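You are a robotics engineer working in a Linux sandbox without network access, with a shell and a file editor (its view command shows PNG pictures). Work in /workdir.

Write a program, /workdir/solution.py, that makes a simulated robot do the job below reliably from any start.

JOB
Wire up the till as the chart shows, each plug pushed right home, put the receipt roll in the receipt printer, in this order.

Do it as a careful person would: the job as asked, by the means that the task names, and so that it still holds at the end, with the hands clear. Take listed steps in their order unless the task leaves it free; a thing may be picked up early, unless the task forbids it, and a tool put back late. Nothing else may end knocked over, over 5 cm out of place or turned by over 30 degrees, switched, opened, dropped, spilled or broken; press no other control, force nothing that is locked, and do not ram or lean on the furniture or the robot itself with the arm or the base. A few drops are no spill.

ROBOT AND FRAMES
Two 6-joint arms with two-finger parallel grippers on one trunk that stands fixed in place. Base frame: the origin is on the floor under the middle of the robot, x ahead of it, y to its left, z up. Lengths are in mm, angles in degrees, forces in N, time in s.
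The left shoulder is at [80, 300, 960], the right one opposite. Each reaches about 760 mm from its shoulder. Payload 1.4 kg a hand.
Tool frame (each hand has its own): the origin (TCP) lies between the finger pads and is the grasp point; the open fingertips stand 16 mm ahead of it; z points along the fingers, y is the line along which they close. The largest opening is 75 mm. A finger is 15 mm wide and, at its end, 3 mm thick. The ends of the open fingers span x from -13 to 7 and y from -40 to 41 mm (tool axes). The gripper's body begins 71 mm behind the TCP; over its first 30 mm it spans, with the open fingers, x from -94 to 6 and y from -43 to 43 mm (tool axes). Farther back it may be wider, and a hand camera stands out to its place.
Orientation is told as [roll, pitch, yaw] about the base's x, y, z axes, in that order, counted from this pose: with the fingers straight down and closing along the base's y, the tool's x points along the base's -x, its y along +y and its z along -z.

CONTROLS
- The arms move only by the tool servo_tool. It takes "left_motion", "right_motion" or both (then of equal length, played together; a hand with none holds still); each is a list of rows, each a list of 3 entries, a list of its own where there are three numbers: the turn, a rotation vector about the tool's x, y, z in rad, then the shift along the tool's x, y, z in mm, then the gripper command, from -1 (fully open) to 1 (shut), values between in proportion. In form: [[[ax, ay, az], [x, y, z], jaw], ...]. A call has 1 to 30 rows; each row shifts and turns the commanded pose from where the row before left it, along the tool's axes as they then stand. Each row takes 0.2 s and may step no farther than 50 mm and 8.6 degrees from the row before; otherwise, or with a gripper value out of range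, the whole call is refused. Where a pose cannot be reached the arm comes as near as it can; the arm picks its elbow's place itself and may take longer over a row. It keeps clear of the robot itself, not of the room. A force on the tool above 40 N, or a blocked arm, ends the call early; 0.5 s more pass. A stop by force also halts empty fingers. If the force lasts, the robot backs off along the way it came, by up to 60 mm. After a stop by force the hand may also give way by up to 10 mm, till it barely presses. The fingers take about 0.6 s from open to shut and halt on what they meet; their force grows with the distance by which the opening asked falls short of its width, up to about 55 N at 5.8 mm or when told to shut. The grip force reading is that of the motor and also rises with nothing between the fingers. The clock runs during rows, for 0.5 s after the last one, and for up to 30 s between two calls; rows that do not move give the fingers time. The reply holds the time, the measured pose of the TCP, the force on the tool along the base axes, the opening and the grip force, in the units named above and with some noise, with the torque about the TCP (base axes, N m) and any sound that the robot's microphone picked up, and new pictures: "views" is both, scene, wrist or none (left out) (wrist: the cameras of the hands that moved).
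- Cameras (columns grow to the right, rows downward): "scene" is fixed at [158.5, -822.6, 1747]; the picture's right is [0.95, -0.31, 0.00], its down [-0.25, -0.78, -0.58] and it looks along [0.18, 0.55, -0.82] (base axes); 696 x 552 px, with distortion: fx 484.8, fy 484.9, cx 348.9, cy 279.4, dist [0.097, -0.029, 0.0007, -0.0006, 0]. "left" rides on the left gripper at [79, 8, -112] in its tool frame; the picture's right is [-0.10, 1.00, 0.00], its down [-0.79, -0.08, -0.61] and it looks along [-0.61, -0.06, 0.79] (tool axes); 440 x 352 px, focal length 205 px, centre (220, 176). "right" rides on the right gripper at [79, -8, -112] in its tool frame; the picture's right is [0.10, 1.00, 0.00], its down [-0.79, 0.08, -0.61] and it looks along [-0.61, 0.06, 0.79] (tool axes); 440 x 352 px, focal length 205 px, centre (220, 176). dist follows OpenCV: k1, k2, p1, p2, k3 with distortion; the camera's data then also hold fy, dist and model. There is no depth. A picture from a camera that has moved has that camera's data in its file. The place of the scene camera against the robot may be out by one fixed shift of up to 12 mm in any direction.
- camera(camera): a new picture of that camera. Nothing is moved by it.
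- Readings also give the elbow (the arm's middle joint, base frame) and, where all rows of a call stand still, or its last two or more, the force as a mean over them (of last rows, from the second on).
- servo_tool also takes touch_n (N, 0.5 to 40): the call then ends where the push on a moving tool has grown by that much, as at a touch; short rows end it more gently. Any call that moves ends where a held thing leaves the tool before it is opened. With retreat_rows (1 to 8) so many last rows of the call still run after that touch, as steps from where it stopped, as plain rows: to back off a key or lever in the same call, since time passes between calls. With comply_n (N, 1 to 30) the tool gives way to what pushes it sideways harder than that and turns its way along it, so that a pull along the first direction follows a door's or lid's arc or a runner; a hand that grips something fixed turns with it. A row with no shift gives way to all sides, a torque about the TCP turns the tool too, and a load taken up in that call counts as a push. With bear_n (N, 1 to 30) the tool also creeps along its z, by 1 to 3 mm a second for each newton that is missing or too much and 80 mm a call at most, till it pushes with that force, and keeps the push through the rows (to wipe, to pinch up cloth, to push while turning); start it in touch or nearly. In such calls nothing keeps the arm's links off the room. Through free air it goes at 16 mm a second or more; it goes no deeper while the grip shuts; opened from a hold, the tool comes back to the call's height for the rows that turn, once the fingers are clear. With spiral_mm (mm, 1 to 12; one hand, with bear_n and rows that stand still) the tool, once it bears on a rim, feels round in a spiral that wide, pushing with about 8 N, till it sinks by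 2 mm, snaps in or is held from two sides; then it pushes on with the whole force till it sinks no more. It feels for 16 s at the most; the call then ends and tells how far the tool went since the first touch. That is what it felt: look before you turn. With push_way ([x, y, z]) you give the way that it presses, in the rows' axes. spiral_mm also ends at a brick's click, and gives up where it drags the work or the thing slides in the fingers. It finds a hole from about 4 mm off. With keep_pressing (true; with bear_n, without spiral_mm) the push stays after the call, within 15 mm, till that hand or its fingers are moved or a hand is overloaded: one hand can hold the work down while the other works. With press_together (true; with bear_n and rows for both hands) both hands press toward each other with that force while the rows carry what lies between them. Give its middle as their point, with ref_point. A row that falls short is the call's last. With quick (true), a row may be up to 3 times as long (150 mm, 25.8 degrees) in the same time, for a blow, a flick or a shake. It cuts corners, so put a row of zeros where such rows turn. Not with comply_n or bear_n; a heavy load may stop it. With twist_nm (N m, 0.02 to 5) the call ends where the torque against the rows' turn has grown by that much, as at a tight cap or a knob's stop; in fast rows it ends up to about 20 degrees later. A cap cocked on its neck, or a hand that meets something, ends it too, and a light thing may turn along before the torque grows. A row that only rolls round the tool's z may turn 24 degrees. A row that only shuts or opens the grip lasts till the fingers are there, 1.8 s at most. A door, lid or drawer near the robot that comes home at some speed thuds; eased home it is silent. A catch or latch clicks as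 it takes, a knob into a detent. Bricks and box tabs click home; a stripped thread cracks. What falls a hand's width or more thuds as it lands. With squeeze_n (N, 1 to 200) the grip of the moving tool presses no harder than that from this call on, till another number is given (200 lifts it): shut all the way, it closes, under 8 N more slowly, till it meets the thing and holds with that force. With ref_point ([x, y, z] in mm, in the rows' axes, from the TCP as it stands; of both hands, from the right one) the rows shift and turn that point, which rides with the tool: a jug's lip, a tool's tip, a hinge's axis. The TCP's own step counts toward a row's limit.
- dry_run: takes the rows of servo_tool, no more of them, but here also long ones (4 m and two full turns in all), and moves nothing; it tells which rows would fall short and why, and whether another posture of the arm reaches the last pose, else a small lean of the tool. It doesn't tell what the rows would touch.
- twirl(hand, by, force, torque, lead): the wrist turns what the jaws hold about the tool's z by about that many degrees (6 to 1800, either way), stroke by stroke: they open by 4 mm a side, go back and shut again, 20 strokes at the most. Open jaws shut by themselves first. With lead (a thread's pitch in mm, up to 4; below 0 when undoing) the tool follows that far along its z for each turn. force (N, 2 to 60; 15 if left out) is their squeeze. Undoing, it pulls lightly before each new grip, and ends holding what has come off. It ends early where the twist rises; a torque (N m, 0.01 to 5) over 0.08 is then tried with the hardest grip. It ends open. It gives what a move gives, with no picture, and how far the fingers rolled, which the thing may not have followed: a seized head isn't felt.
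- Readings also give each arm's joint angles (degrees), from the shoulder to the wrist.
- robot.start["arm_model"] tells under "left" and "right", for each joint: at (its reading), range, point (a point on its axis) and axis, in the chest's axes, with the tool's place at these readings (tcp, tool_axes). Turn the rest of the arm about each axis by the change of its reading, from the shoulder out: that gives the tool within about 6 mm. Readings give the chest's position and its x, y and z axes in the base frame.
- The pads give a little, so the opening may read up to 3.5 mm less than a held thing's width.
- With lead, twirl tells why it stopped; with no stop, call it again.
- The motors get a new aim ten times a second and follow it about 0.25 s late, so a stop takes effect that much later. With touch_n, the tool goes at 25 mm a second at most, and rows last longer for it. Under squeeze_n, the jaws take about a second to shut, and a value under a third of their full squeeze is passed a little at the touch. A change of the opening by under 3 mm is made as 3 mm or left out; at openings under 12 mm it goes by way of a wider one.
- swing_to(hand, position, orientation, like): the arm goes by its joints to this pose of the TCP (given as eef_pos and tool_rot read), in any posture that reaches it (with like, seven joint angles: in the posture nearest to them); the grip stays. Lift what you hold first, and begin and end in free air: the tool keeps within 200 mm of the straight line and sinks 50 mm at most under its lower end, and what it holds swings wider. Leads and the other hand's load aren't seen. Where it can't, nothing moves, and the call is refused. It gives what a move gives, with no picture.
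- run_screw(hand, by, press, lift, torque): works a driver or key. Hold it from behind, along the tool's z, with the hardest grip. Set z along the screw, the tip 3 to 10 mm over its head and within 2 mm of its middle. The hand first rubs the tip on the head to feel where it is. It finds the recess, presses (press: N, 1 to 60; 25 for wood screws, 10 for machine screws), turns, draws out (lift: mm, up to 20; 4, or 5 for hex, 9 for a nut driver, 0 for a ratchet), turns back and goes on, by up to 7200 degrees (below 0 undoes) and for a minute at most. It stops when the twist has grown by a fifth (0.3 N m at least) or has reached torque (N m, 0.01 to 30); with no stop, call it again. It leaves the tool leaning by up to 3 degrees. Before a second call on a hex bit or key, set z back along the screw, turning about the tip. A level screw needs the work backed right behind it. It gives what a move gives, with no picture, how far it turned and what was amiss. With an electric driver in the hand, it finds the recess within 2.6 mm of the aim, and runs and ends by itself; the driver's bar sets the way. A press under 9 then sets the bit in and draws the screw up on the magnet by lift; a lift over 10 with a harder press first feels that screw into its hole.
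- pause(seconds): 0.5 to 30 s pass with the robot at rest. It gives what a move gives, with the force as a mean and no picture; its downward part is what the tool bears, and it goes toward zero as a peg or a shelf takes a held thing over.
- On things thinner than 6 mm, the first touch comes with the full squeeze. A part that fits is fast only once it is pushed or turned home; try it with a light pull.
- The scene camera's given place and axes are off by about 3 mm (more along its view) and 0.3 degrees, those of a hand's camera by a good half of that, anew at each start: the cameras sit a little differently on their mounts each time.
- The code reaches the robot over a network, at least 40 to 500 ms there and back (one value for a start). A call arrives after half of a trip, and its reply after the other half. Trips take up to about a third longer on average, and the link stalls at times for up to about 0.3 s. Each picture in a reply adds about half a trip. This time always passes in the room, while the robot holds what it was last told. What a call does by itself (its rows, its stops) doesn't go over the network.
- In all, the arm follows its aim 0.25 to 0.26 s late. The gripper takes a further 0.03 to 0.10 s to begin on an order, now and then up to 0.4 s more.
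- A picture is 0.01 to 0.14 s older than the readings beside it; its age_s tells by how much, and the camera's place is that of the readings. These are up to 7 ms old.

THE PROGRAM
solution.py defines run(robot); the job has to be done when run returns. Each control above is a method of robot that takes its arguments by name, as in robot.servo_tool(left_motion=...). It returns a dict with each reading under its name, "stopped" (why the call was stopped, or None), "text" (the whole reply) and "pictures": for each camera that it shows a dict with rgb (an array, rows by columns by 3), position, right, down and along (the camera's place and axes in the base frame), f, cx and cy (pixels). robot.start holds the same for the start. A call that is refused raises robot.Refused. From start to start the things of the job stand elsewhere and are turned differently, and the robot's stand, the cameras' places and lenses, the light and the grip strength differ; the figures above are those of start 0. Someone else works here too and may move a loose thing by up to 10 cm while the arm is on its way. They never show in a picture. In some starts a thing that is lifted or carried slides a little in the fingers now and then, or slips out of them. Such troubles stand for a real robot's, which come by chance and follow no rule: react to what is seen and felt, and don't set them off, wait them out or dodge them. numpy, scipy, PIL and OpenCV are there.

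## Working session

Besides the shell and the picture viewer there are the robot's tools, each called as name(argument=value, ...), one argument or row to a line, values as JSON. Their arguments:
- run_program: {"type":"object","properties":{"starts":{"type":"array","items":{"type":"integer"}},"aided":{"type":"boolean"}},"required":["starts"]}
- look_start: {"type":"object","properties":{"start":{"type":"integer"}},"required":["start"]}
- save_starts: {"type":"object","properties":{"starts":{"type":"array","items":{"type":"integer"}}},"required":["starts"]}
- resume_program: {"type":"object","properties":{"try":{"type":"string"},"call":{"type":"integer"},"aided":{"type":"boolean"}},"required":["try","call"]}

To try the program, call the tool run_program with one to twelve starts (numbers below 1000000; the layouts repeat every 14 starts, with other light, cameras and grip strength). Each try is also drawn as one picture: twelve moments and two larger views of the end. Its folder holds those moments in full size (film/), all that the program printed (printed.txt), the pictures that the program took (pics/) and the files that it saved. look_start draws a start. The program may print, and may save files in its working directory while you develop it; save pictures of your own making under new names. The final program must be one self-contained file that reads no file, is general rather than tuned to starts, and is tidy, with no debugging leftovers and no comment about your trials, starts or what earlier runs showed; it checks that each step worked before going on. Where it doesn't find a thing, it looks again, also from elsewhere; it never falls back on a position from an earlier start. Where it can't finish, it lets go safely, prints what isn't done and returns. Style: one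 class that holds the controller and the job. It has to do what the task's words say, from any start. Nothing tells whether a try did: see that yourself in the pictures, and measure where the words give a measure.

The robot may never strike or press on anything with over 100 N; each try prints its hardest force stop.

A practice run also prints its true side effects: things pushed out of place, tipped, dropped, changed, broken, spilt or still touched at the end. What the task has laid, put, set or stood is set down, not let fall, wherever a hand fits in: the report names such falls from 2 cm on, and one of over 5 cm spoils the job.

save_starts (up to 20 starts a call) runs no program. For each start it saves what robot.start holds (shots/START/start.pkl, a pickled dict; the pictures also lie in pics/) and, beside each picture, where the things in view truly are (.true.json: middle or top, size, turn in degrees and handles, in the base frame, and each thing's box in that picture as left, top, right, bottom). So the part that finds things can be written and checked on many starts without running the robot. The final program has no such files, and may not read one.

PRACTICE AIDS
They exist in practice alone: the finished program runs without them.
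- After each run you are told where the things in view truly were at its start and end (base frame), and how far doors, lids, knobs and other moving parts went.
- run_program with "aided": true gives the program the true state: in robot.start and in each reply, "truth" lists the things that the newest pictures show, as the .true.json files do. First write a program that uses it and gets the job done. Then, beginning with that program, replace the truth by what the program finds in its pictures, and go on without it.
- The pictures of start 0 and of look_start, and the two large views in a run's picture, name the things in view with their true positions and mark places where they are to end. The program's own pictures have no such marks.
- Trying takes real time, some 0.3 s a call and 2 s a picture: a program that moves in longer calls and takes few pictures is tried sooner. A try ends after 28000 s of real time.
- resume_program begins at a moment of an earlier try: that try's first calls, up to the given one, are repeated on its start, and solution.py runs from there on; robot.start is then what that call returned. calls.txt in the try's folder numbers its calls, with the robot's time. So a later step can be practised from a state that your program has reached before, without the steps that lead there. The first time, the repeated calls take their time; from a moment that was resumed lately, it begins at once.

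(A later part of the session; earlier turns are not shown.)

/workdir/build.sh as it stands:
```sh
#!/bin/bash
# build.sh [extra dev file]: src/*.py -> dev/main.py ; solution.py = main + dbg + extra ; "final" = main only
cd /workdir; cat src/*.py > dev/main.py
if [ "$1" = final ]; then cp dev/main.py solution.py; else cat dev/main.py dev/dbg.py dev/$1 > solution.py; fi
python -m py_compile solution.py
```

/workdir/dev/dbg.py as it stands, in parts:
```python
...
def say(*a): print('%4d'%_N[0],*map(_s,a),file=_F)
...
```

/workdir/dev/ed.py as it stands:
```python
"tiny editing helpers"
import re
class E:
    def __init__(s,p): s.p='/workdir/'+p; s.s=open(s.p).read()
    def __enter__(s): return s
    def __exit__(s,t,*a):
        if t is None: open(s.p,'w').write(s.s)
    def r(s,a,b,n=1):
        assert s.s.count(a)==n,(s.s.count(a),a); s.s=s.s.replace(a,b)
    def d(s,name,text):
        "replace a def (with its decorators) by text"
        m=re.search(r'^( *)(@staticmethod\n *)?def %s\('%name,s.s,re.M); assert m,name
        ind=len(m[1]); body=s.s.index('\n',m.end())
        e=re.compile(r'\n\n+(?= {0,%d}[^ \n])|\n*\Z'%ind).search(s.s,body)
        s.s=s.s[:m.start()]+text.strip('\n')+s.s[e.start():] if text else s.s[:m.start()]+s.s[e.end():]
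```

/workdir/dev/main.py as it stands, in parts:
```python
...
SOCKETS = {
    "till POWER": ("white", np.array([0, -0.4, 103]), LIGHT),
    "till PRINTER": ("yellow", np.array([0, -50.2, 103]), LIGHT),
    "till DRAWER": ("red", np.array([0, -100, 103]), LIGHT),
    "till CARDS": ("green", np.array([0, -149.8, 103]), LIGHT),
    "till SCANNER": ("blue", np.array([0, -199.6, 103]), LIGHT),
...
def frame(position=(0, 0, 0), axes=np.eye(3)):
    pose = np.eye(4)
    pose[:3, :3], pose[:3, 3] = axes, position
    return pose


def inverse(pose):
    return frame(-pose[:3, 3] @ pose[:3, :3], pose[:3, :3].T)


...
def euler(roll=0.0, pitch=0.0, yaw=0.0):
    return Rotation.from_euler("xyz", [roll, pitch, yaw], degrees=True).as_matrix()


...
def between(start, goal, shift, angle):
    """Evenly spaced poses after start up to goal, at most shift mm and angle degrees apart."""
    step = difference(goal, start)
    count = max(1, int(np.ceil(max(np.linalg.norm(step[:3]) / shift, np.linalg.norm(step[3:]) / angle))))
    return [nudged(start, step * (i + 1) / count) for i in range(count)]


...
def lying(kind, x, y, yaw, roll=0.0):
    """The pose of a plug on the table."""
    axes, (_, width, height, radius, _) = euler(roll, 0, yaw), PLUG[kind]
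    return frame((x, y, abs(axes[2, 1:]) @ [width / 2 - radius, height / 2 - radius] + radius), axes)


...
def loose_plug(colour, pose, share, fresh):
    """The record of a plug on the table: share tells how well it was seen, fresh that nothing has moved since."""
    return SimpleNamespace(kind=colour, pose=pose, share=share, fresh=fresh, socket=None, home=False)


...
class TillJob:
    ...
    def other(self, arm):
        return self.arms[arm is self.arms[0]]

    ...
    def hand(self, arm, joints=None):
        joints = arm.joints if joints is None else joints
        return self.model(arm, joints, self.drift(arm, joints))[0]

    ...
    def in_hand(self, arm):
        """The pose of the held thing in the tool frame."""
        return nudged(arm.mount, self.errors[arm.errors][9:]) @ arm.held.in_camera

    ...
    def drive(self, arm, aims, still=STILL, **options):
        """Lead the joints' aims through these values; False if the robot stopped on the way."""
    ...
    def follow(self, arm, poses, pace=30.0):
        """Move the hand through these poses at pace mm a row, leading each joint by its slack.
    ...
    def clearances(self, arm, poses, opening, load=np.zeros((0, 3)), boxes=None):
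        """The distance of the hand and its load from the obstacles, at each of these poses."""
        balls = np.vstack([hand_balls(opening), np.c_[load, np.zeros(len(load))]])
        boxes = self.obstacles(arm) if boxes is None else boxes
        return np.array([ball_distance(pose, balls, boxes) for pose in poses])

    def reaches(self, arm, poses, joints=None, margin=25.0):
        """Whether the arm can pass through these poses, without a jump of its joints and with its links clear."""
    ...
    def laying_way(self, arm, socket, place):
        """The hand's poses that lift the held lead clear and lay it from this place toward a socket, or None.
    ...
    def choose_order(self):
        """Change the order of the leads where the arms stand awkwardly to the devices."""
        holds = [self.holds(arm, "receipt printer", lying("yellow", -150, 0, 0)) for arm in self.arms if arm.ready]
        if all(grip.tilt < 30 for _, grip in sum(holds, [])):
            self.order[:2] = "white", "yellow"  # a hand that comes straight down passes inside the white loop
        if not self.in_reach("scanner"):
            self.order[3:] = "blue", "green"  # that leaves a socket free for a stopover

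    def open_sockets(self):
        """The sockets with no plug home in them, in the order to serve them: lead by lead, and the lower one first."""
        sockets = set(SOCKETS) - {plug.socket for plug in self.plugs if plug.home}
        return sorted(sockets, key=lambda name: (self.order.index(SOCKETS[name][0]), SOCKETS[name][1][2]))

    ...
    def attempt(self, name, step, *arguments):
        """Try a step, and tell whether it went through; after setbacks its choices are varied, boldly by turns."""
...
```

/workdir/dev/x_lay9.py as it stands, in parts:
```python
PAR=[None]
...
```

View /workdir/pics/show.png

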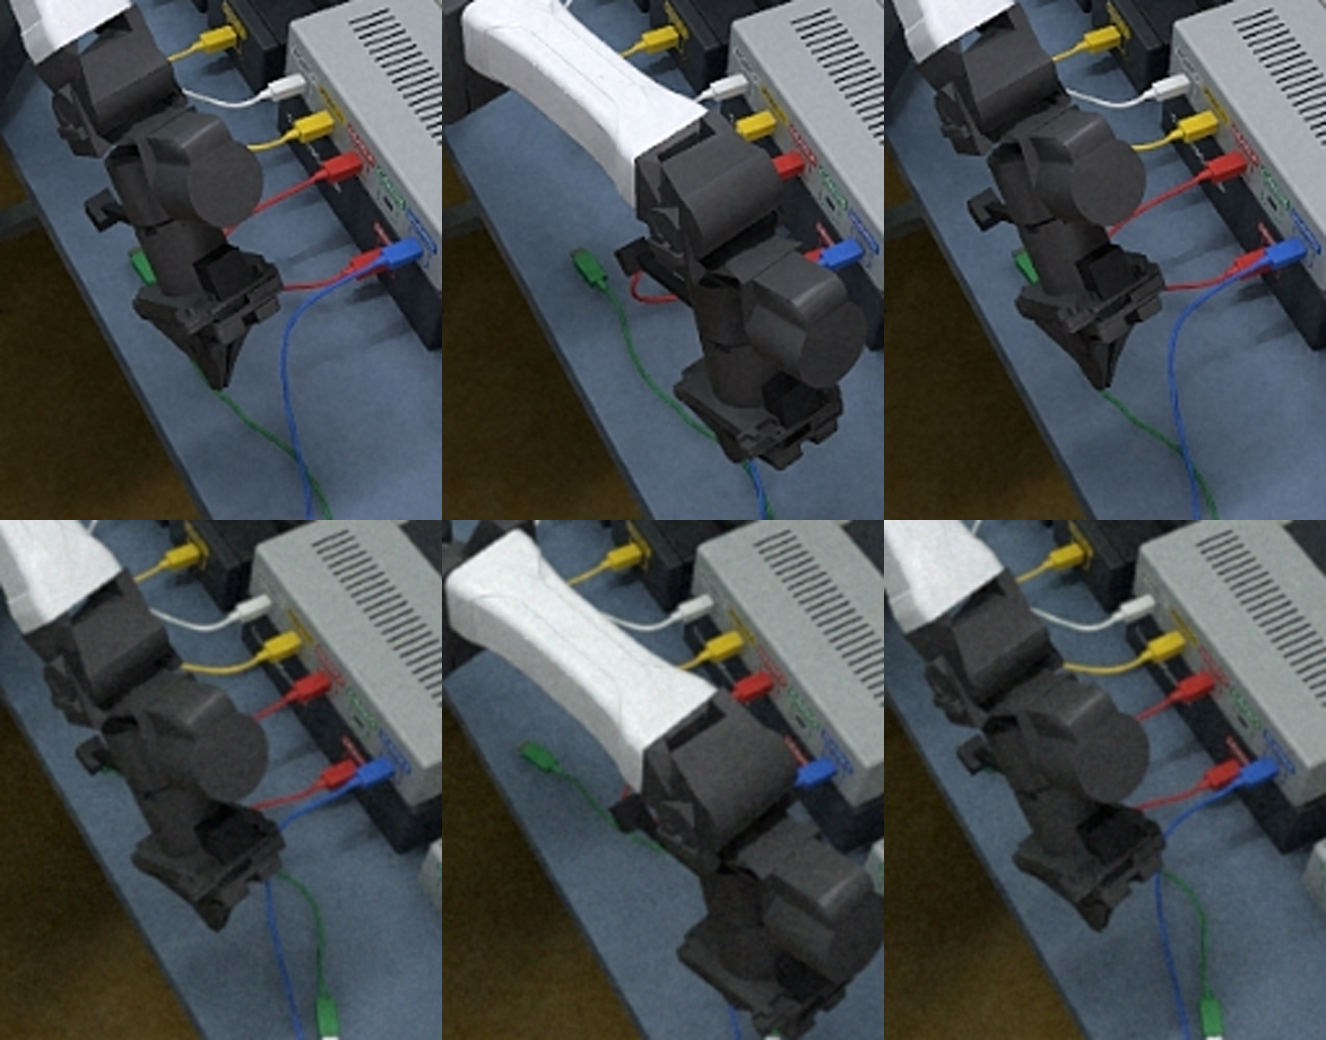

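```bash
cd /workdir; for s in 233 247 9 23; do echo == $s; grep -E "LAY|EXP far" runs/043_start$s/dbg.txt | tail -16 | sed -E 's/.*EXP far.*\[740.0, ([0-9]+).*/-> \1/; s/^ *[0-9]+ LAY//' | paste -sd' ' | sed 's/ (/\n(/g' ; done
```

```text
== 233

(-166 -433 6 / -70) [396, 0, -40, -50] -> 751 
(-166 -433 6 / -70) [396, 0, -40, -50] -> 751 
(-185 -438 6 / -70) [396, 0, -40, -50] -> 751 
(-185 -423 6 / -70) [421, 0, -40, -50] -> 751 
(-150 -422 6 / -70) [421, 0, -40, -50] -> 760 
(-175 -428 6 / -70) [396, 0, -40, -50] -> 751 
(-166 -433 6 / -70) [396, 0, -40, -50] -> 751 
(-185 -438 6 / -70) [396, 0, -40, -50] -> 751
== 247

(-166 -433 6 / -70) [396, 0, -40, -50] -> 757 
(-166 -433 6 / -70) [396, 0, -40, -50] -> 757 
(-185 -438 6 / -70) [396, 0, -40, -50] -> 751 
(-185 -423 6 / -70) [421, 0, -40, -50] -> 751 
(-150 -422 6 / -70) [421, 0, -40, -50] -> 757 
(-175 -443 6 / -70) [396, 0, -40, -50] -> 751 
(-166 -433 6 / -70) [396, 0, -40, -50] -> 757 
(-185 -438 6 / -70) [396, 0, -40, -50] -> 751
== 9

(-166 -433 6 / -70) [396, 0, -40, -50] -> 757 
(-166 -433 6 / -70) [396, 0, -40, -50] -> 751 
(-185 -438 6 / -70) [396, 0, -40, -50] -> 751 
(-185 -423 6 / -70) [421, 0, -40, -50] -> 751 
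(-150 -422 6 / -70) [396, 0, -40, -50] -> 757 
(-175 -428 6 / -70) [396, 0, -40, -50] -> 751 
(-166 -433 6 / -70) [396, 0, -40, -50] -> 751 
(-185 -438 6 / -70) [396, 0, -40, -50] -> 751
== 23

(-166 -433 6 / -70) [421, 0, -40, -50] -> 757 
(-166 -433 6 / -70) [396, 0, -40, -50] -> 757 
(-185 -438 6 / -70) [396, 0, -40, -50] -> 757 
(-185 -423 6 / -70) [421, 0, -40, -50] -> 757 
(-150 -422 6 / -70) [421, 0, -40, -50] -> 757 
(-175 -428 6 / -70) [396, 0, -40, -50] -> 757 
(-166 -433 6 / -70) [396, 0, -40, -50] -> 757 
(-185 -438 6 / -70) [396, 0, -40, -50] -> 757
```

```bash
cd /workdir; python - <<'E'
import sys; sys.path.insert(0,'dev')
from ed import E
with E('dev/x_lay9.py') as e:
    e.r("x,slack=PAR[0]","x,slack,roll=PAR[0]")
    e.r("self.follow(arm, way[3:], 18)\n","""self.follow(arm, way[3:], 18)
            for ro in (roll,roll-15,roll-30):
                pose=frame((x/2-75,SOCKETS[socket][1][1]-25,100),euler(ro,0,0))@frame((72,0,0))@inverse(self.in_hand(arm))
                ok=self.reaches(arm,between(self.hand(arm),pose,40,8),arm.joints); cl=self.clearances(arm,[pose],arm.width)[0]
                if ok and cl>12:
                    say('EXP roll',ro,cl); self.follow(arm,[pose],18); break
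            else: say('EXP noroll',ok,cl)
""")
    e.r("pars=[(-166,0),(-166,-30),(-185,-30),(-185,0),(-150,-30),(-175,-15),(-166,-30),(-185,-30)]","pars=[(-166,0,45),(-185,0,45),(-150,20,45),(-135,50,45),(-166,0,60),(-185,0,60),(-175,15,45),(-166,15,30)]\n    j.order=['red','blue','green','yellow','white']")
E
./build.sh x_lay9.py
```

```text
(no output)
```

run_program(
  starts=[247,23],
  aided=true,
)

```text
start 247: the program ran to its end; ended at 1148 s after 403 calls; force stops 0; side effects: none; picture: runs/044_start247/film.png
truly, at the start (base frame, mm): white lead middle [303.0, 418.0, 744.0]; white plug middle [393.0, 269.0, 746.0], turned -146.0 degrees; white plug middle [222.0, 572.0, 746.0], turned 30.0 degrees; yellow lead middle [284.0, 453.0, 743.0]; yellow plug middle [433.0, 362.0, 747.0], turned -122.0 degrees; yellow plug middle [136.0, 546.0, 747.0], turned 55.0 degrees; red lead middle [571.0, 170.0, 743.0]; red plug middle [447.0, 295.0, 747.0], turned 45.0 degrees; red plug middle [694.0, 46.0, 747.0], turned -135.0 degrees; green lead middle [472.0, 138.0, 743.0]; green plug middle [339.0, 250.0, 745.0], turned 50.0 degrees; green plug middle [605.0, 27.0, 745.0], turned -130.0 degrees; blue lead middle [573.0, 72.0, 743.0]; blue plug middle [471.0, 214.0, 745.0], turned 34.0 degrees; blue plug middle [664.0, -74.0, 745.0], turned -146.0 degrees; receipt roll middle [159.0, 619.0, 769.0], turned 45.0 degrees
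truly, at the end (base frame, mm): white lead middle [303.0, 418.0, 744.0]; white plug middle [393.0, 269.0, 746.0], turned -146.0 degrees; white plug middle [222.0, 572.0, 746.0], turned 30.0 degrees; yellow lead middle [284.0, 453.0, 743.0]; yellow plug middle [433.0, 362.0, 747.0], turned -122.0 degrees; yellow plug middle [136.0, 546.0, 747.0], turned 55.0 degrees; red lead middle [431.0, 258.0, 792.0]; red plug middle [481.0, 340.0, 843.0], turned -45.0 degrees; red plug middle [524.0, 297.0, 780.0], turned -45.0 degrees; green lead middle [438.0, 203.0, 743.0]; green plug middle [553.0, 86.0, 745.0], turned -150.0 degrees; blue lead middle [512.0, 148.0, 780.0]; blue plug middle [592.0, 12.0, 748.0], turned -121.0 degrees; blue plug middle [550.0, 268.0, 843.0], turned -45.0 degrees; receipt roll middle [159.0, 619.0, 769.0], turned 45.0 degrees; receipt printer top [368.0, 552.0, 780.0], turned -45.0 degrees

start 23: the program ran to its end; ended at 1246 s after 422 calls; force stops 1, the hardest at 40 N; side effects: none; picture: runs/044_start23/film.png
truly, at the start (base frame, mm): white lead middle [303.0, 418.0, 744.0]; white plug middle [393.0, 269.0, 746.0], turned -146.0 degrees; white plug middle [222.0, 572.0, 746.0], turned 30.0 degrees; yellow lead middle [284.0, 453.0, 743.0]; yellow plug middle [433.0, 362.0, 747.0], turned -122.0 degrees; yellow plug middle [136.0, 546.0, 747.0], turned 55.0 degrees; red lead middle [571.0, 170.0, 743.0]; red plug middle [447.0, 295.0, 747.0], turned 45.0 degrees; red plug middle [694.0, 46.0, 747.0], turned -135.0 degrees; green lead middle [472.0, 138.0, 743.0]; green plug middle [339.0, 250.0, 745.0], turned 50.0 degrees; green plug middle [605.0, 27.0, 745.0], turned -130.0 degrees; blue lead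 middle [573.0, 72.0, 743.0]; blue plug middle [471.0, 214.0, 745.0], turned 34.0 degrees; blue plug middle [664.0, -74.0, 745.0], turned -146.0 degrees; receipt roll middle [159.0, 619.0, 769.0], turned 45.0 degrees
truly, at the end (base frame, mm): white lead middle [303.0, 418.0, 744.0]; white plug middle [393.0, 269.0, 746.0], turned -146.0 degrees; white plug middle [222.0, 572.0, 746.0], turned 30.0 degrees; yellow plug middle [136.0, 546.0, 747.0], turned 55.0 degrees; red lead middle [430.0, 259.0, 793.0]; red plug middle [481.0, 340.0, 843.0], turned -45.0 degrees; green lead middle [361.0, 120.0, 735.0]; green plug middle [319.0, 258.0, 745.0], turned -13.0 degrees; green plug middle [503.0, 39.0, 745.0], turned -105.0 degrees; blue lead middle [511.0, 142.0, 782.0]; blue plug middle [592.0, 9.0, 745.0], turned -128.0 degrees; blue plug middle [550.0, 268.0, 843.0], turned -45.0 degrees; receipt roll middle [159.0, 619.0, 769.0], turned 45.0 degrees; receipt printer top [368.0, 552.0, 780.0], turned -45.0 degrees
```

```bash
cd /workdir; for s in 247 23; do echo == $s; grep -E "EXP|SETBACK x" runs/044_start$s/dbg.txt | cut -c1-170 | sed 's/EXP //' | paste -sd' ' | sed -E 's/ +[0-9]+ lay/\nlay/g; s/ +[0-9]+ far/ >/g; s/\.0//g' | head -12; done
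```

```text
== 247

lay -166 0  144 roll 30 793 > [([-160, -431, 6], -172, [740, 757])] [('(-161 -416 7 / -87)R-87', False)]
lay -185 0  178 roll 30 84.87 > [([-179, -426, 6], -177, [740, 757])] [('(-182 -410 9 / -93)R-90', False)]
lay -150 20  210 roll 30 72.34 > [([-145, -431, 6], -147, [740, 757])] [('(-146 -414 8 / -76)R88', False)]
lay -135 50  249 roll 30 655 > [([-139, -414, 6], -123, [740, 757])] [('(-141 -395 8 / -66)R89', False)]
lay -166 0  282 roll 30 79.79 > [([-174, -446, 6], 179, [740, 757])] [('(-175 -432 7 / -97)R-88', False)]
lay -185 0  318 roll 30 84.84 > [([-185, -432, 6], -178, [740, 757])] [('(-187 -420 6 / -95)', True)]
lay -175 15  352 roll 30 80.95 > [([-171, -426, 6], -167, [740, 757])] [('(-174 -408 8 / -88)R89', False)]
lay -166 15  386 roll 30 79.64 > [([-164, -430, 6], -166, [740, 757])] [('(-166 -418 6 / -86)', True)]
== 23

lay -166 0  170 roll 30 78.34 > [([-168, -435, 3], -173, [740, 751])] [('(-159 -414 6 / -84)', True)]
lay -185 0  204 roll 30 85.16 > [([-192, -432, 3], -179, [740, 751])] [('(-183 -413 6 / -89)', True)]
lay -150 20  237 roll 30 72.12 > [([-174, -434, 6], -163, [740, 757])] [('(-163 -416 8 / -81)R86', False)]
lay -135 50  271 roll 30 64.24 > [([-156, -421, 6], -148, [740, 757])] [('(-146 -405 6 / -68)', True)]
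lay -166 0  305 roll 30 78.71 > [([-171, -443, 3], -173, [740, 751])] [('(-162 -421 6 / -83)', True)]
lay -185 0  340 roll 30 85.40 > [([-192, -436, 3], -179, [740, 751])] [('(-182 -416 6 / -89)', True)]
lay -175 15  373 roll 30 81.46 > [([-188, -430, 3], -176, [740, 751])] [('(-179 -410 6 / -86)', True)]
lay -166 15  406 roll 30 78.42 > [([-179, -434, 3], -173, [740, 751])] [('(-170 -414 6 / -83)', True)]
```

```bash
cd /workdir; for r in 043_start233 043_start247 043_start9 043_start23 044_start247 044_start23 042_start233 042_start247; do echo "== $r: $(grep -E "WORK .* blue|picked" runs/$r/dbg.txt | grep -A1 blue | grep -v '^--' | head -12 | sed -E 's/.*: (.) blue/\1/; s/.*picked w ([0-9.]+).*/w\1/; s/ l0| k0| r22| u0//g' | paste -sd' ' | cut -c1-330)"; done
```

```text
== 043_start233: l (-178 -522 7 / -99) (t50 r14 s-45) w0.00 l (-200 -399 6 / -98) (t43 s-3) w15.80 l (-16 -200 103 / 0) (t43 s-3) w16.20 l (-16 -200 103 / 0) (t43 s-3) w16.20 l (-16 -200 103 / 0) (t43 s-3) w16.20 l (-16 -200 103 / 0) (t43 s-3) w16.20
== 043_start247: l (-174 -522 6 / -101) (t50 r14 s-45) w2.20 l (-209 -384 6 / -135) (t43 s-3) w15.90 l (-16 -200 103 / 0) (t43 s-3) w15.90 l (-16 -200 103 / 0) (t43 s-3) w16.30 l (-16 -200 103 / 0) (t43 s-3) w15.90 l (-16 -200 103 / 0) (t43 s-3) w15.90
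== 043_start9: l (-178 -524 6 / -99) (t50 r14 s-45) w1.70 l (-193 -402 6 / -98) (t43 s-3) w15.80 l (-16 -200 103 / 0) (t43 s-3) w16.10 l (-16 -200 103 / 0) (t43 s-3) w16.10 l (-16 -200 103 / 0) (t43 s-3) w16.10 l (-16 -200 103 / 0) (t43 s-3) w16.10
== 043_start23: l (-178 -523 6 / -100) (t50 r14 s-45) w1.30 l (-224 -379 7 / -142) (t43 r12 s-10) w15.80 l (-16 -200 103 / 0) (t43 s-3) w16.00 l (-16 -200 103 / 0) (t43 s-3) w16.20 l (-16 -200 103 / 0) (t43 s-3) w16.20 l (-16 -200 103 / 0) (t43 s-3) w16.20
== 044_start247: l (-178 -523 7 / -100) (t50 r14 s-45) w1.10 l (-210 -395 6 / -131) (t43 s-3) w15.90 l (-16 -200 103 / 0) (t43 s-3) w16.30 l (-16 -200 103 / 0) (t43 s-3) w15.90 l (-16 -200 103 / 0) (t43 s-3) w16.30 l (-16 -200 103 / 0) (t43 s-3) w16.30
== 044_start23: l (-175 -516 6 / -98) (t48.5 k12 s-10) l (-169 -521 8 / -95) (t50 r14 s-45) w1.90 l (-194 -396 5 / -92) (t43 r12 s-3) w15.70 l (-16 -200 103 / 0) (t43 s-3) w16.20 l (-16 -200 103 / 0) (t43 s-3) w16.20 l (-16 -200 103 / 0) (t43 s-3) w16.20 l (-16 -200 103 / 0) (t43 s-3)
== 042_start233: l (-178 -522 7 / -99) (t50 r14 s-45) w0.40 l (-215 -388 6 / -141) (t43 s-3) w15.80 r (-146 -417 7 / -83)R-88 (t0 l34 k-20 s0) r (-127 -418 8 / -83)R-88 (t0 l34 k-20 s0) w9.90 r (-173 -394 8 / -92)R-88 (t0 l26 s0) w10.10 l (-191 -397 5 / -99) (t43 s-3) r (-194 -400 8 / -103)R87 (t0 l-18 k180 s0) w10.10
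== 042_start247: l (-178 -524 6 / -100) (t50 r14 s-45) w0.00 l (-111 -181 6 / 74) (t0 k-20 s0) w16.30 l (-108 -259 6 / 59) (t0 k180 s0) w15.90 l (-81 -254 6 / 60) (t0 k180 s0) w15.90 l (-72 -249 6 / 60) (t20 k-12 r12 s-13) w15.90 l (-197 -298 6 / -65) (t43 s-3) w15.90
```

```bash
cd /workdir; cat > dev/x_lay9.py <<'E'
PAR=[None]
def truth_far(j):
    r=j.robot.camera(camera='scene')
    T=r['truth']; T=T['things'] if isinstance(T,dict) else T
    T=sorted([t for t in T if t['name']=='blue plug'],key=lambda t:t['centre'][2])
    return T
def brief(j):
    T=truth_far(j)
    if not T or (len(T)==1 and T[0]['centre'][2]>830): return '-'
    t=T[0]; say('RAW',{k:v for k,v in t.items() if k!='box'})
    return '%d/%d/%d'%((t['yaw']+45+180)%360-180,t.get('tilt',-1),t['foot_top_z'][1]-740)
def _lay_out(self, arm, socket):
    plug=arm.held
    if plug.kind!='blue': return _old_lay(self,arm,socket)
    far = loose_plug(plug.kind, None, 0.5, fresh=False)
    self.plugs = [other for other in self.plugs if other.kind != plug.kind or other is plug]
    x,slack=PAR[0]
    for s in (slack,slack+15,slack+30,slack+50):
        far.pose = lying(plug.kind, x, SOCKETS[socket][1][1] - (325 + 0.55 * x - s), -70)
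        way=self.laying_way(arm, socket, far.pose)
        if way:
            self.plugs.append(far); arm.parked=False
            self.follow(arm, way[:3], 25); self.drive(arm, [], still=12); out=[brief(self)]
            for goal in way[3:]:
                for pose in between(self.hand(arm),goal,35,14):
                    self.follow(arm, [pose], 18); out.append(brief(self))
                out.append('|')
            say('EXP lay',x,s,*out)
            return socket
    say('EXP noway',x,slack)
    return socket
_old_lay=TillJob.lay_out; TillJob.lay_out=_lay_out
def experiment(j):
    j.attempt("till", j.find_till)
    j.choose_order()
    j.attempt("search", j.search, lambda: len(j.plugs) == len(SOCKETS))
    pars=[(-185,0),(-185,0),(-166,0)]
    j.order=['blue','red','green','yellow','white']
    PAR[0]=pars[0]
    while not [p for p in j.plugs if p.kind=='blue' and p.home]:
        so=j.open_sockets()[0]
        if j.setbacks[so]>8: return
        j.setbacks[so]+=0.1; j.attempt(so,j.work_on,so)
    for par in pars[1:]+[None]:
        fast=[p for p in j.plugs if p.kind=='blue' and p.socket]
        if not fast: say('EXP lost'); return
        say('EXP far',brief(j))
        if par:
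            PAR[0]=par
            for _ in range(2):
                if j.attempt('x',j.lay_anew,fast[0]): break
                if not fast[0].socket: break
E
./build.sh x_lay9.py
```

```text
(no output)
```

run_program(
  starts=[247,23,233,9],
  aided=true,
)

```text
start 247: the program ran to its end; ended at 488 s after 219 calls; force stops 1, the hardest at 40 N; side effects: none; picture: runs/045_start247/film.png
truly, at the start (base frame, mm): white lead middle [303.0, 418.0, 744.0]; white plug middle [393.0, 269.0, 746.0], turned -146.0 degrees; white plug middle [222.0, 572.0, 746.0], turned 30.0 degrees; yellow lead middle [284.0, 453.0, 743.0]; yellow plug middle [433.0, 362.0, 747.0], turned -122.0 degrees; yellow plug middle [136.0, 546.0, 747.0], turned 55.0 degrees; red lead middle [571.0, 170.0, 743.0]; red plug middle [447.0, 295.0, 747.0], turned 45.0 degrees; red plug middle [694.0, 46.0, 747.0], turned -135.0 degrees; green lead middle [472.0, 138.0, 743.0]; green plug middle [339.0, 250.0, 745.0], turned 50.0 degrees; green plug middle [605.0, 27.0, 745.0], turned -130.0 degrees; blue lead middle [573.0, 72.0, 743.0]; blue plug middle [471.0, 214.0, 745.0], turned 34.0 degrees; blue plug middle [664.0, -74.0, 745.0], turned -146.0 degrees; receipt roll middle [159.0, 619.0, 769.0], turned 45.0 degrees
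truly, at the end (base frame, mm): white lead middle [303.0, 418.0, 744.0]; white plug middle [393.0, 269.0, 746.0], turned -146.0 degrees; white plug middle [222.0, 572.0, 746.0], turned 30.0 degrees; yellow lead middle [284.0, 453.0, 743.0]; yellow plug middle [433.0, 362.0, 747.0], turned -122.0 degrees; yellow plug middle [136.0, 546.0, 747.0], turned 55.0 degrees; red lead middle [571.0, 170.0, 743.0]; red plug middle [447.0, 295.0, 747.0], turned 45.0 degrees; red plug middle [694.0, 46.0, 747.0], turned -135.0 degrees; green lead middle [472.0, 141.0, 743.0]; green plug middle [591.0, 19.0, 745.0], turned -143.0 degrees; blue lead middle [524.0, 128.0, 786.0]; blue plug middle [550.0, 267.0, 843.0], turned -45.0 degrees; blue plug middle [597.0, -14.0, 745.0], turned -130.0 degrees; receipt roll middle [159.0, 619.0, 769.0], turned 45.0 degrees; receipt printer top [368.0, 552.0, 780.0], turned -45.0 degrees

start 23: the program ran to its end; ended at 509 s after 217 calls; force stops 0; side effects: none; picture: runs/045_start23/film.png
truly, at the start (base frame, mm): white lead middle [303.0, 418.0, 744.0]; white plug middle [393.0, 269.0, 746.0], turned -146.0 degrees; white plug middle [222.0, 572.0, 746.0], turned 30.0 degrees; yellow lead middle [284.0, 453.0, 743.0]; yellow plug middle [433.0, 362.0, 747.0], turned -122.0 degrees; yellow plug middle [136.0, 546.0, 747.0], turned 55.0 degrees; red lead middle [571.0, 170.0, 743.0]; red plug middle [447.0, 295.0, 747.0], turned 45.0 degrees; red plug middle [694.0, 46.0, 747.0], turned -135.0 degrees; green lead middle [472.0, 138.0, 743.0]; green plug middle [339.0, 250.0, 745.0], turned 50.0 degrees; green plug middle [605.0, 27.0, 745.0], turned -130.0 degrees; blue lead middle [573.0, 72.0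, 743.0]; blue plug middle [471.0, 214.0, 745.0], turned 34.0 degrees; blue plug middle [664.0, -74.0, 745.0], turned -146.0 degrees; receipt roll middle [159.0, 619.0, 769.0], turned 45.0 degrees
truly, at the end (base frame, mm): white lead middle [303.0, 418.0, 744.0]; white plug middle [393.0, 269.0, 746.0], turned -146.0 degrees; yellow lead middle [284.0, 453.0, 743.0]; yellow plug middle [433.0, 362.0, 747.0], turned -122.0 degrees; yellow plug middle [136.0, 546.0, 747.0], turned 55.0 degrees; red lead middle [571.0, 170.0, 743.0]; red plug middle [447.0, 295.0, 747.0], turned 45.0 degrees; red plug middle [694.0, 46.0, 747.0], turned -135.0 degrees; green lead middle [473.0, 143.0, 743.0]; green plug middle [338.0, 252.0, 745.0], turned 53.0 degrees; green plug middle [590.0, 18.0, 745.0], turned -142.0 degrees; blue lead middle [522.0, 129.0, 785.0]; blue plug middle [551.0, 268.0, 843.0], turned -45.0 degrees; blue plug middle [594.0, -14.0, 745.0], turned -130.0 degrees; receipt roll middle [159.0, 619.0, 769.0], turned 45.0 degrees

start 233: the program ran to its end; ended at 591 s after 222 calls; force stops 0; side effects: none; picture: runs/045_start233/film.png
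truly, at the start (base frame, mm): white lead middle [303.0, 418.0, 744.0]; white plug middle [393.0, 269.0, 746.0], turned -146.0 degrees; white plug middle [222.0, 572.0, 746.0], turned 30.0 degrees; yellow lead middle [284.0, 453.0, 743.0]; yellow plug middle [433.0, 362.0, 747.0], turned -122.0 degrees; yellow plug middle [136.0, 546.0, 747.0], turned 55.0 degrees; red lead middle [571.0, 170.0, 743.0]; red plug middle [447.0, 295.0, 747.0], turned 45.0 degrees; red plug middle [694.0, 46.0, 747.0], turned -135.0 degrees; green lead middle [472.0, 138.0, 743.0]; green plug middle [339.0, 250.0, 745.0], turned 50.0 degrees; green plug middle [605.0, 27.0, 745.0], turned -130.0 degrees; blue lead middle [573.0, 72.0, 743.0]; blue plug middle [471.0, 214.0, 745.0], turned 34.0 degrees; blue plug middle [664.0, -74.0, 745.0], turned -146.0 degrees; receipt roll middle [159.0, 619.0, 769.0], turned 45.0 degrees
truly, at the end (base frame, mm): white lead middle [303.0, 418.0, 744.0]; white plug middle [393.0, 269.0, 746.0], turned -146.0 degrees; white plug middle [222.0, 572.0, 746.0], turned 30.0 degrees; yellow lead middle [284.0, 453.0, 743.0]; yellow plug middle [433.0, 362.0, 747.0], turned -122.0 degrees; yellow plug middle [136.0, 546.0, 747.0], turned 55.0 degrees; red lead middle [571.0, 170.0, 743.0]; red plug middle [447.0, 295.0, 747.0], turned 45.0 degrees; red plug middle [694.0, 46.0, 747.0], turned -135.0 degrees; green lead middle [471.0, 139.0, 743.0]; green plug middle [339.0, 250.0, 745.0], turned 50.0 degrees; green plug middle [597.0, 22.0, 745.0], turned -138.0 degrees; blue lead middle [528.0, 127.0, 783.0]; blue plug middle [550.0, 268.0, 843.0], turned -45.0 degrees; blue plug middle [599.0, -17.0, 745.0], turned -131.0 degrees; receipt roll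 middle [159.0, 619.0, 769.0], turned 45.0 degrees

start 9: the program ran to its end; ended at 502 s after 193 calls; force stops 0; side effects: none; picture: runs/045_start9/film.png
truly, at the start (base frame, mm): white lead middle [303.0, 418.0, 744.0]; white plug middle [393.0, 269.0, 746.0], turned -146.0 degrees; white plug middle [222.0, 572.0, 746.0], turned 30.0 degrees; yellow lead middle [284.0, 453.0, 743.0]; yellow plug middle [433.0, 362.0, 747.0], turned -122.0 degrees; yellow plug middle [136.0, 546.0, 747.0], turned 55.0 degrees; red lead middle [571.0, 170.0, 743.0]; red plug middle [447.0, 295.0, 747.0], turned 45.0 degrees; red plug middle [694.0, 46.0, 747.0], turned -135.0 degrees; green lead middle [472.0, 138.0, 743.0]; green plug middle [339.0, 250.0, 745.0], turned 50.0 degrees; green plug middle [605.0, 27.0, 745.0], turned -130.0 degrees; blue lead middle [573.0, 72.0, 743.0]; blue plug middle [471.0, 214.0, 745.0], turned 34.0 degrees; blue plug middle [664.0, -74.0, 745.0], turned -146.0 degrees; receipt roll middle [159.0, 619.0, 769.0], turned 45.0 degrees
truly, at the end (base frame, mm): white lead middle [303.0, 418.0, 744.0]; white plug middle [393.0, 269.0, 746.0], turned -146.0 degrees; white plug middle [222.0, 572.0, 746.0], turned 30.0 degrees; yellow lead middle [284.0, 453.0, 743.0]; yellow plug middle [433.0, 362.0, 747.0], turned -122.0 degrees; yellow plug middle [136.0, 546.0, 747.0], turned 55.0 degrees; red lead middle [571.0, 170.0, 743.0]; red plug middle [447.0, 295.0, 747.0], turned 45.0 degrees; red plug middle [694.0, 46.0, 747.0], turned -135.0 degrees; green lead middle [471.0, 140.0, 743.0]; green plug middle [338.0, 251.0, 745.0], turned 51.0 degrees; green plug middle [594.0, 20.0, 745.0], turned -139.0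 degrees; blue lead middle [526.0, 128.0, 785.0]; blue plug middle [551.0, 268.0, 843.0], turned -45.0 degrees; blue plug middle [596.0, -17.0, 745.0], turned -133.0 degrees; receipt roll middle [159.0, 619.0, 769.0], turned 45.0 degrees
```

```bash
cd /workdir; for s in 247 23 233 9; do echo == $s; grep -E "EXP|SETBACK x|WORK" runs/045_start$s/dbg.txt | grep -v '16 -200' | cut -c6-260 | sed 's/EXP //'  | head -12; done; grep RAW runs/045_start9/dbg.txt | head -4
```

```text
== 247
WORK scanner : l blue (-110 -180 6 / 79) (t20 l0 k180 r22 s0 u0)
WORK scanner : l blue (-135 -175 6 / 66) (t0 l0 k180 r22 s0 u0)
WORK scanner : l blue (-109 -145 6 / 43) (t48.5 l0 k-12 r22 s-3 u0)
lay -185 0 130/5/105 131/6/52 | 131/30/47 128/48/39 119/63/29 118/72/24 | 107/89/12 107/90/11 107/90/11 107/90/11 | 107/90/11 107/90/11 107/90/11 103/90/11 |
far -89/90/11
lay -185 0 130/5/99 130/5/52 | 130/38/44 129/53/36 120/65/28 119/74/22 | 110/90/11 110/90/11 110/90/11 110/90/11 | 110/90/11 110/90/11 108/90/11 103/91/12 |
far -90/90/11
lay -166 0 131/7/76 131/6/52 | 131/39/43 126/53/36 121/65/28 114/77/20 | 108/90/11 108/90/11 108/90/11 108/90/11 | 108/90/11 108/90/11 107/90/11 101/90/11 |
far -85/90/11
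== 23
WORK scanner : l blue (-110 -180 6 / 79) (t20 l0 k180 r22 s0 u0)
WORK scanner : l blue (-133 -177 6 / 63) (t0 l0 k180 r22 s0 u0)
WORK scanner : l blue (-107 -147 6 / 41) (t43 l0 k-12 r22 s-3 u0)
lay -185 0 130/6/107 131/6/59 | 131/24/49 131/41/43 124/55/35 117/69/26 | 112/85/14 112/90/11 112/90/11 112/90/11 | 112/90/11 111/90/11 108/90/11 102/90/11 |
far -89/90/11
lay -185 0 130/7/99 130/5/53 | 130/33/46 127/50/37 120/64/28 120/71/24 | 110/86/14 110/90/11 110/90/11 110/90/11 | 110/90/11 110/90/11 109/90/11 104/90/11 |
far -88/90/11
lay -166 0 130/6/76 130/5/52 | 130/36/45 128/50/38 119/64/28 117/71/24 | 108/86/14 108/90/11 108/90/11 108/90/11 | 108/90/11 108/90/11 108/90/11 102/90/11 |
far -85/90/11
== 233
WORK scanner : l blue (-110 -180 6 / 79) (t20 l0 k180 r22 s0 u0)
WORK scanner : l blue (-136 -177 6 / 60) (t20 l0 k180 r22 s0 u0)
WORK scanner : l blue (-138 -179 7 / 59)P-9 (t20 l0 k180 r22 s0 u0)
WORK scanner : l blue (-108 -175 6 / 59) (t20 l0 k-12 r12 s-13 u0)
noway -185 0
far -88/90/11
lay -185 0 135/5/76 135/6/56 | 136/29/48 135/48/39 126/62/30 125/70/25 | 114/88/13 114/90/11 114/90/11 114/90/11 | 114/90/11 114/90/11 112/90/11 104/90/11 |
far -93/90/11
lay -166 0 134/6/81 135/4/52 | 135/36/45 134/50/38 126/63/29 123/71/24 | 112/88/13 112/90/11 112/90/11 112/90/11 | 112/90/11 112/90/11 110/90/11 105/90/11 |
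far -86/90/11
== 9
WORK scanner : l blue (-110 -180 6 / 79) (t20 l0 k180 r22 s0 u0)
WORK scanner : l blue (-111 -183 7 / 78)P-10 (t0 l0 k180 r22 s0 u0)
WORK scanner : l blue (-111 -183 5 / 79) (t20 l0 k160 r22 s0 u0)
WORK scanner : l blue (-133 -176 6 / 61) (t20 l0 k180 r22 s0 u0)
WORK scanner : l blue (-131 -139 6 / 62) (t20 l9 k-12 r22 s-13 u0)
noway -185 0
far -85/90/11
lay -185 0 132/5/99 132/4/52 | 132/36/45 132/50/38 121/64/29 120/71/24 | 113/89/12 112/90/11 112/90/11 112/90/11 | 112/90/11 112/90/11 110/90/11 103/95/14 |
far -93/90/11
lay -166 0 133/7/77 133/5/52 | 133/36/45 130/51/37 122/64/28 120/70/25 | 110/88/12 110/90/11 110/90/11 109/90/11 | 109/90/11 109/90/11 109/90/11 102/90/11 |
far -88/90/11
  78 RAW {'name': 'blue plug', 'centre': [640.0, -4.0, 745.0], 'size': [17.0, 11.0, 51.0], 'yaw': -130.0, 'tilt': 90, 'foot_top_z': [740.0, 751.0]}
  95 RAW {'name': 'blue plug', 'centre': [598.0, -30.0, 812.0], 'size': [17.0, 11.0, 51.0], 'yaw': 87.0, 'tilt': 5, 'foot_top_z': [786.0, 839.0]}
  97 RAW {'name': 'blue plug', 'centre': [606.0, -34.0, 766.0], 'size': [17.0, 11.0, 51.0], 'yaw': 87.0, 'tilt': 4, 'foot_top_z': [740.0, 792.0]}
  99 RAW {'name': 'blue plug', 'centre': [592.0, -35.0, 761.0], 'size': [17.0, 11.0, 51.0], 'yaw': 87.0, 'tilt': 36, 'foot_top_z': [737.0, 785.0]}
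```

```bash
cd /workdir; python - <<'E'
import sys; sys.path.insert(0,'dev')
from ed import E
with E('dev/x_lay9.py') as e:
    e.r("""            for goal in way[3:]:
                for pose in between(self.hand(arm),goal,35,14):""","""            last=frame((x/2-75,SOCKETS[socket][1][1]-25,100))@frame((72,0,0))@inverse(self.in_hand(arm))
            for goal in way[3:]+[last]:
                for pose in between(self.hand(arm),goal,60,20 if goal is not last else 8):""")
    e.r("j.order=['blue','red',","j.order=['red','blue',")
    e.r("pars=[(-185,0),(-185,0),(-166,0)]","pars=[(-185,0),(-185,0)]")
E
./build.sh x_lay9.py
```

```text
(no output)
```

run_program(
  starts=[247,23,233,9],
  aided=true,
)

```text
start 247: the program ran to its end; ended at 483 s after 213 calls; force stops 0; side effects: none; picture: runs/046_start247/film.png
truly, at the start (base frame, mm): white lead middle [303.0, 418.0, 744.0]; white plug middle [393.0, 269.0, 746.0], turned -146.0 degrees; white plug middle [222.0, 572.0, 746.0], turned 30.0 degrees; yellow lead middle [284.0, 453.0, 743.0]; yellow plug middle [433.0, 362.0, 747.0], turned -122.0 degrees; yellow plug middle [136.0, 546.0, 747.0], turned 55.0 degrees; red lead middle [571.0, 170.0, 743.0]; red plug middle [447.0, 295.0, 747.0], turned 45.0 degrees; red plug middle [694.0, 46.0, 747.0], turned -135.0 degrees; green lead middle [472.0, 138.0, 743.0]; green plug middle [339.0, 250.0, 745.0], turned 50.0 degrees; green plug middle [605.0, 27.0, 745.0], turned -130.0 degrees; blue lead middle [573.0, 72.0, 743.0]; blue plug middle [471.0, 214.0, 745.0], turned 34.0 degrees; blue plug middle [664.0, -74.0, 745.0], turned -146.0 degrees; receipt roll middle [159.0, 619.0, 769.0], turned 45.0 degrees
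truly, at the end (base frame, mm): white lead middle [303.0, 418.0, 744.0]; white plug middle [393.0, 269.0, 746.0], turned -146.0 degrees; white plug middle [222.0, 572.0, 746.0], turned 30.0 degrees; yellow lead middle [284.0, 453.0, 743.0]; yellow plug middle [433.0, 362.0, 747.0], turned -122.0 degrees; yellow plug middle [136.0, 546.0, 747.0], turned 55.0 degrees; red lead middle [434.0, 256.0, 789.0]; red plug middle [481.0, 340.0, 843.0], turned -45.0 degrees; red plug middle [524.0, 297.0, 780.0], turned -45.0 degrees; green lead middle [471.0, 140.0, 743.0]; green plug middle [602.0, 28.0, 745.0], turned -132.0 degrees; blue lead middle [510.0, 137.0, 782.0]; blue plug middle [579.0, -6.0, 745.0], turned -138.0 degrees; blue plug middle [550.0, 268.0, 842.0], turned -45.0 degrees; receipt roll middle [159.0, 619.0, 769.0], turned 45.0 degrees; receipt printer top [368.0, 552.0, 780.0], turned -45.0 degrees

start 23: the program ran to its end; ended at 629 s after 255 calls; force stops 0; side effects: none; picture: runs/046_start23/film.png
truly, at the start (base frame, mm): white lead middle [303.0, 418.0, 744.0]; white plug middle [393.0, 269.0, 746.0], turned -146.0 degrees; white plug middle [222.0, 572.0, 746.0], turned 30.0 degrees; yellow lead middle [284.0, 453.0, 743.0]; yellow plug middle [433.0, 362.0, 747.0], turned -122.0 degrees; yellow plug middle [136.0, 546.0, 747.0], turned 55.0 degrees; red lead middle [571.0, 170.0, 743.0]; red plug middle [447.0, 295.0, 747.0], turned 45.0 degrees; red plug middle [694.0, 46.0, 747.0], turned -135.0 degrees; green lead middle [472.0, 138.0, 743.0]; green plug middle [339.0, 250.0, 745.0], turned 50.0 degrees; green plug middle [605.0, 27.0, 745.0], turned -130.0 degrees; blue lead middle [573.0, 72.0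, 743.0]; blue plug middle [471.0, 214.0, 745.0], turned 34.0 degrees; blue plug middle [664.0, -74.0, 745.0], turned -146.0 degrees; receipt roll middle [159.0, 619.0, 769.0], turned 45.0 degrees
truly, at the end (base frame, mm): white lead middle [299.0, 416.0, 744.0]; white plug middle [363.0, 256.0, 746.0], turned -163.0 degrees; yellow lead middle [284.0, 453.0, 743.0]; yellow plug middle [433.0, 362.0, 747.0], turned -122.0 degrees; yellow plug middle [136.0, 546.0, 747.0], turned 55.0 degrees; red lead middle [434.0, 255.0, 790.0]; red plug middle [481.0, 340.0, 843.0], turned -45.0 degrees; red plug middle [523.0, 297.0, 780.0], turned -45.0 degrees; green lead middle [447.0, 188.0, 743.0]; green plug middle [299.0, 274.0, 745.0], turned 59.0 degrees; green plug middle [567.0, 76.0, 745.0], turned -149.0 degrees; blue lead middle [512.0, 147.0, 782.0]; blue plug middle [586.0, 5.0, 748.0], turned -131.0 degrees; blue plug middle [550.0, 268.0, 843.0], turned -45.0 degrees; receipt roll middle [159.0, 619.0, 769.0], turned 45.0 degrees

start 233: the program ran to its end; ended at 746 s after 240 calls; force stops 0; side effects: none; picture: runs/046_start233/film.png
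truly, at the start (base frame, mm): white lead middle [303.0, 418.0, 744.0]; white plug middle [393.0, 269.0, 746.0], turned -146.0 degrees; white plug middle [222.0, 572.0, 746.0], turned 30.0 degrees; yellow lead middle [284.0, 453.0, 743.0]; yellow plug middle [433.0, 362.0, 747.0], turned -122.0 degrees; yellow plug middle [136.0, 546.0, 747.0], turned 55.0 degrees; red lead middle [571.0, 170.0, 743.0]; red plug middle [447.0, 295.0, 747.0], turned 45.0 degrees; red plug middle [694.0, 46.0, 747.0], turned -135.0 degrees; green lead middle [472.0, 138.0, 743.0]; green plug middle [339.0, 250.0, 745.0], turned 50.0 degrees; green plug middle [605.0, 27.0, 745.0], turned -130.0 degrees; blue lead middle [573.0, 72.0, 743.0]; blue plug middle [471.0, 214.0, 745.0], turned 34.0 degrees; blue plug middle [664.0, -74.0, 745.0], turned -146.0 degrees; receipt roll middle [159.0, 619.0, 769.0], turned 45.0 degrees
truly, at the end (base frame, mm): white lead middle [303.0, 418.0, 744.0]; white plug middle [393.0, 269.0, 746.0], turned -146.0 degrees; yellow lead middle [284.0, 453.0, 743.0]; yellow plug middle [433.0, 362.0, 747.0], turned -122.0 degrees; yellow plug middle [136.0, 546.0, 747.0], turned 55.0 degrees; red lead middle [495.0, 217.0, 773.0]; red plug middle [594.0, 83.0, 748.0], turned -107.0 degrees; green lead middle [467.0, 133.0, 743.0]; green plug middle [339.0, 249.0, 745.0], turned 46.0 degrees; green plug middle [602.0, 25.0, 745.0], turned -130.0 degrees; blue lead middle [569.0, 73.0, 743.0]; blue plug middle [467.0, 215.0, 745.0], turned 34.0 degrees; blue plug middle [663.0, -73.0, 745.0], turned -146.0 degrees

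start 9: the program ran to its end; ended at 453 s after 172 calls; force stops 0; side effects: none; picture: runs/046_start9/film.png
truly, at the start (base frame, mm): white lead middle [303.0, 418.0, 744.0]; white plug middle [393.0, 269.0, 746.0], turned -146.0 degrees; white plug middle [222.0, 572.0, 746.0], turned 30.0 degrees; yellow lead middle [284.0, 453.0, 743.0]; yellow plug middle [433.0, 362.0, 747.0], turned -122.0 degrees; yellow plug middle [136.0, 546.0, 747.0], turned 55.0 degrees; red lead middle [571.0, 170.0, 743.0]; red plug middle [447.0, 295.0, 747.0], turned 45.0 degrees; red plug middle [694.0, 46.0, 747.0], turned -135.0 degrees; green lead middle [472.0, 138.0, 743.0]; green plug middle [339.0, 250.0, 745.0], turned 50.0 degrees; green plug middle [605.0, 27.0, 745.0], turned -130.0 degrees; blue lead middle [573.0, 72.0, 743.0]; blue plug middle [471.0, 214.0, 745.0], turned 34.0 degrees; blue plug middle [664.0, -74.0, 745.0], turned -146.0 degrees; receipt roll middle [159.0, 619.0, 769.0], turned 45.0 degrees
truly, at the end (base frame, mm): white lead middle [303.0, 418.0, 744.0]; white plug middle [393.0, 269.0, 746.0], turned -146.0 degrees; white plug middle [222.0, 572.0, 746.0], turned 30.0 degrees; yellow lead middle [284.0, 453.0, 743.0]; yellow plug middle [433.0, 362.0, 747.0], turned -122.0 degrees; yellow plug middle [136.0, 546.0, 747.0], turned 55.0 degrees; red lead middle [571.0, 170.0, 743.0]; red plug middle [447.0, 295.0, 747.0], turned 45.0 degrees; red plug middle [694.0, 46.0, 747.0], turned -135.0 degrees; green lead middle [472.0, 138.0, 743.0]; green plug middle [339.0, 250.0, 745.0], turned 50.0 degrees; green plug middle [605.0, 27.0, 745.0], turned -130.0 degrees; blue lead middle [573.0, 72.0, 743.0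]; blue plug middle [471.0, 214.0, 745.0], turned 34.0 degrees; blue plug middle [664.0, -74.0, 745.0], turned -146.0 degrees; receipt roll middle [159.0, 619.0, 769.0], turned 45.0 degrees
```

```bash
cd /workdir; for s in 247 23 233 9; do echo == $s; grep -E "EXP|SETBACK x|WORK scanner" runs/046_start$s/dbg.txt | grep -v '16 -200' | cut -c6-260 | sed 's/EXP //; s/WORK scanner : //'  | head -12; done
```

```text
== 247
l blue (-173 -522 6 / -101) (t50 l0 k0 r14 s-45 u0)
l blue (-194 -402 6 / -99) (t43 l0 k0 r22 s-3 u0)
lay -185 0 121/2/105 122/1/52 | 122/48/39 121/68/26 | 111/90/11 111/90/11 | 111/90/11 105/94/14 | 105/94/14 105/94/14 105/94/14 -41/90/17 -45/90/17 -48/90/17 -50/90/17 |
far -92/90/11
lay -185 0 124/3/100 124/2/51 | 124/49/38 123/66/27 | 109/88/13 109/90/11 109/90/11 | 109/90/11 104/90/11 | 104/90/11 -26/90/17 -34/90/17 -41/90/17 -47/90/17 -50/90/17 -51/90/17 |
far -93/90/11
== 23
l blue (-177 -523 6 / -100) (t50 l0 k0 r14 s-45 u0)
l blue (-213 -393 6 / -135) (t43 l0 k0 r22 s-3 u0)
lay -185 0 107/11/113 108/6/57 | 109/46/40 108/69/25 | 103/90/11 103/90/11 | 103/90/11 102/90/11 | 102/90/11 101/90/11 100/90/11 99/90/11 99/90/11 99/90/11 -30/90/17 |
far -88/90/17
lay -185 0 111/1/102 111/1/57 | 110/49/38 110/70/25 | 103/90/11 103/90/11 103/90/11 | 103/90/11 103/90/11 | 103/90/11 102/90/11 102/90/11 102/90/11 102/90/11 102/90/11 -20/90/17 |
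far -86/90/17
== 233
== 9
```

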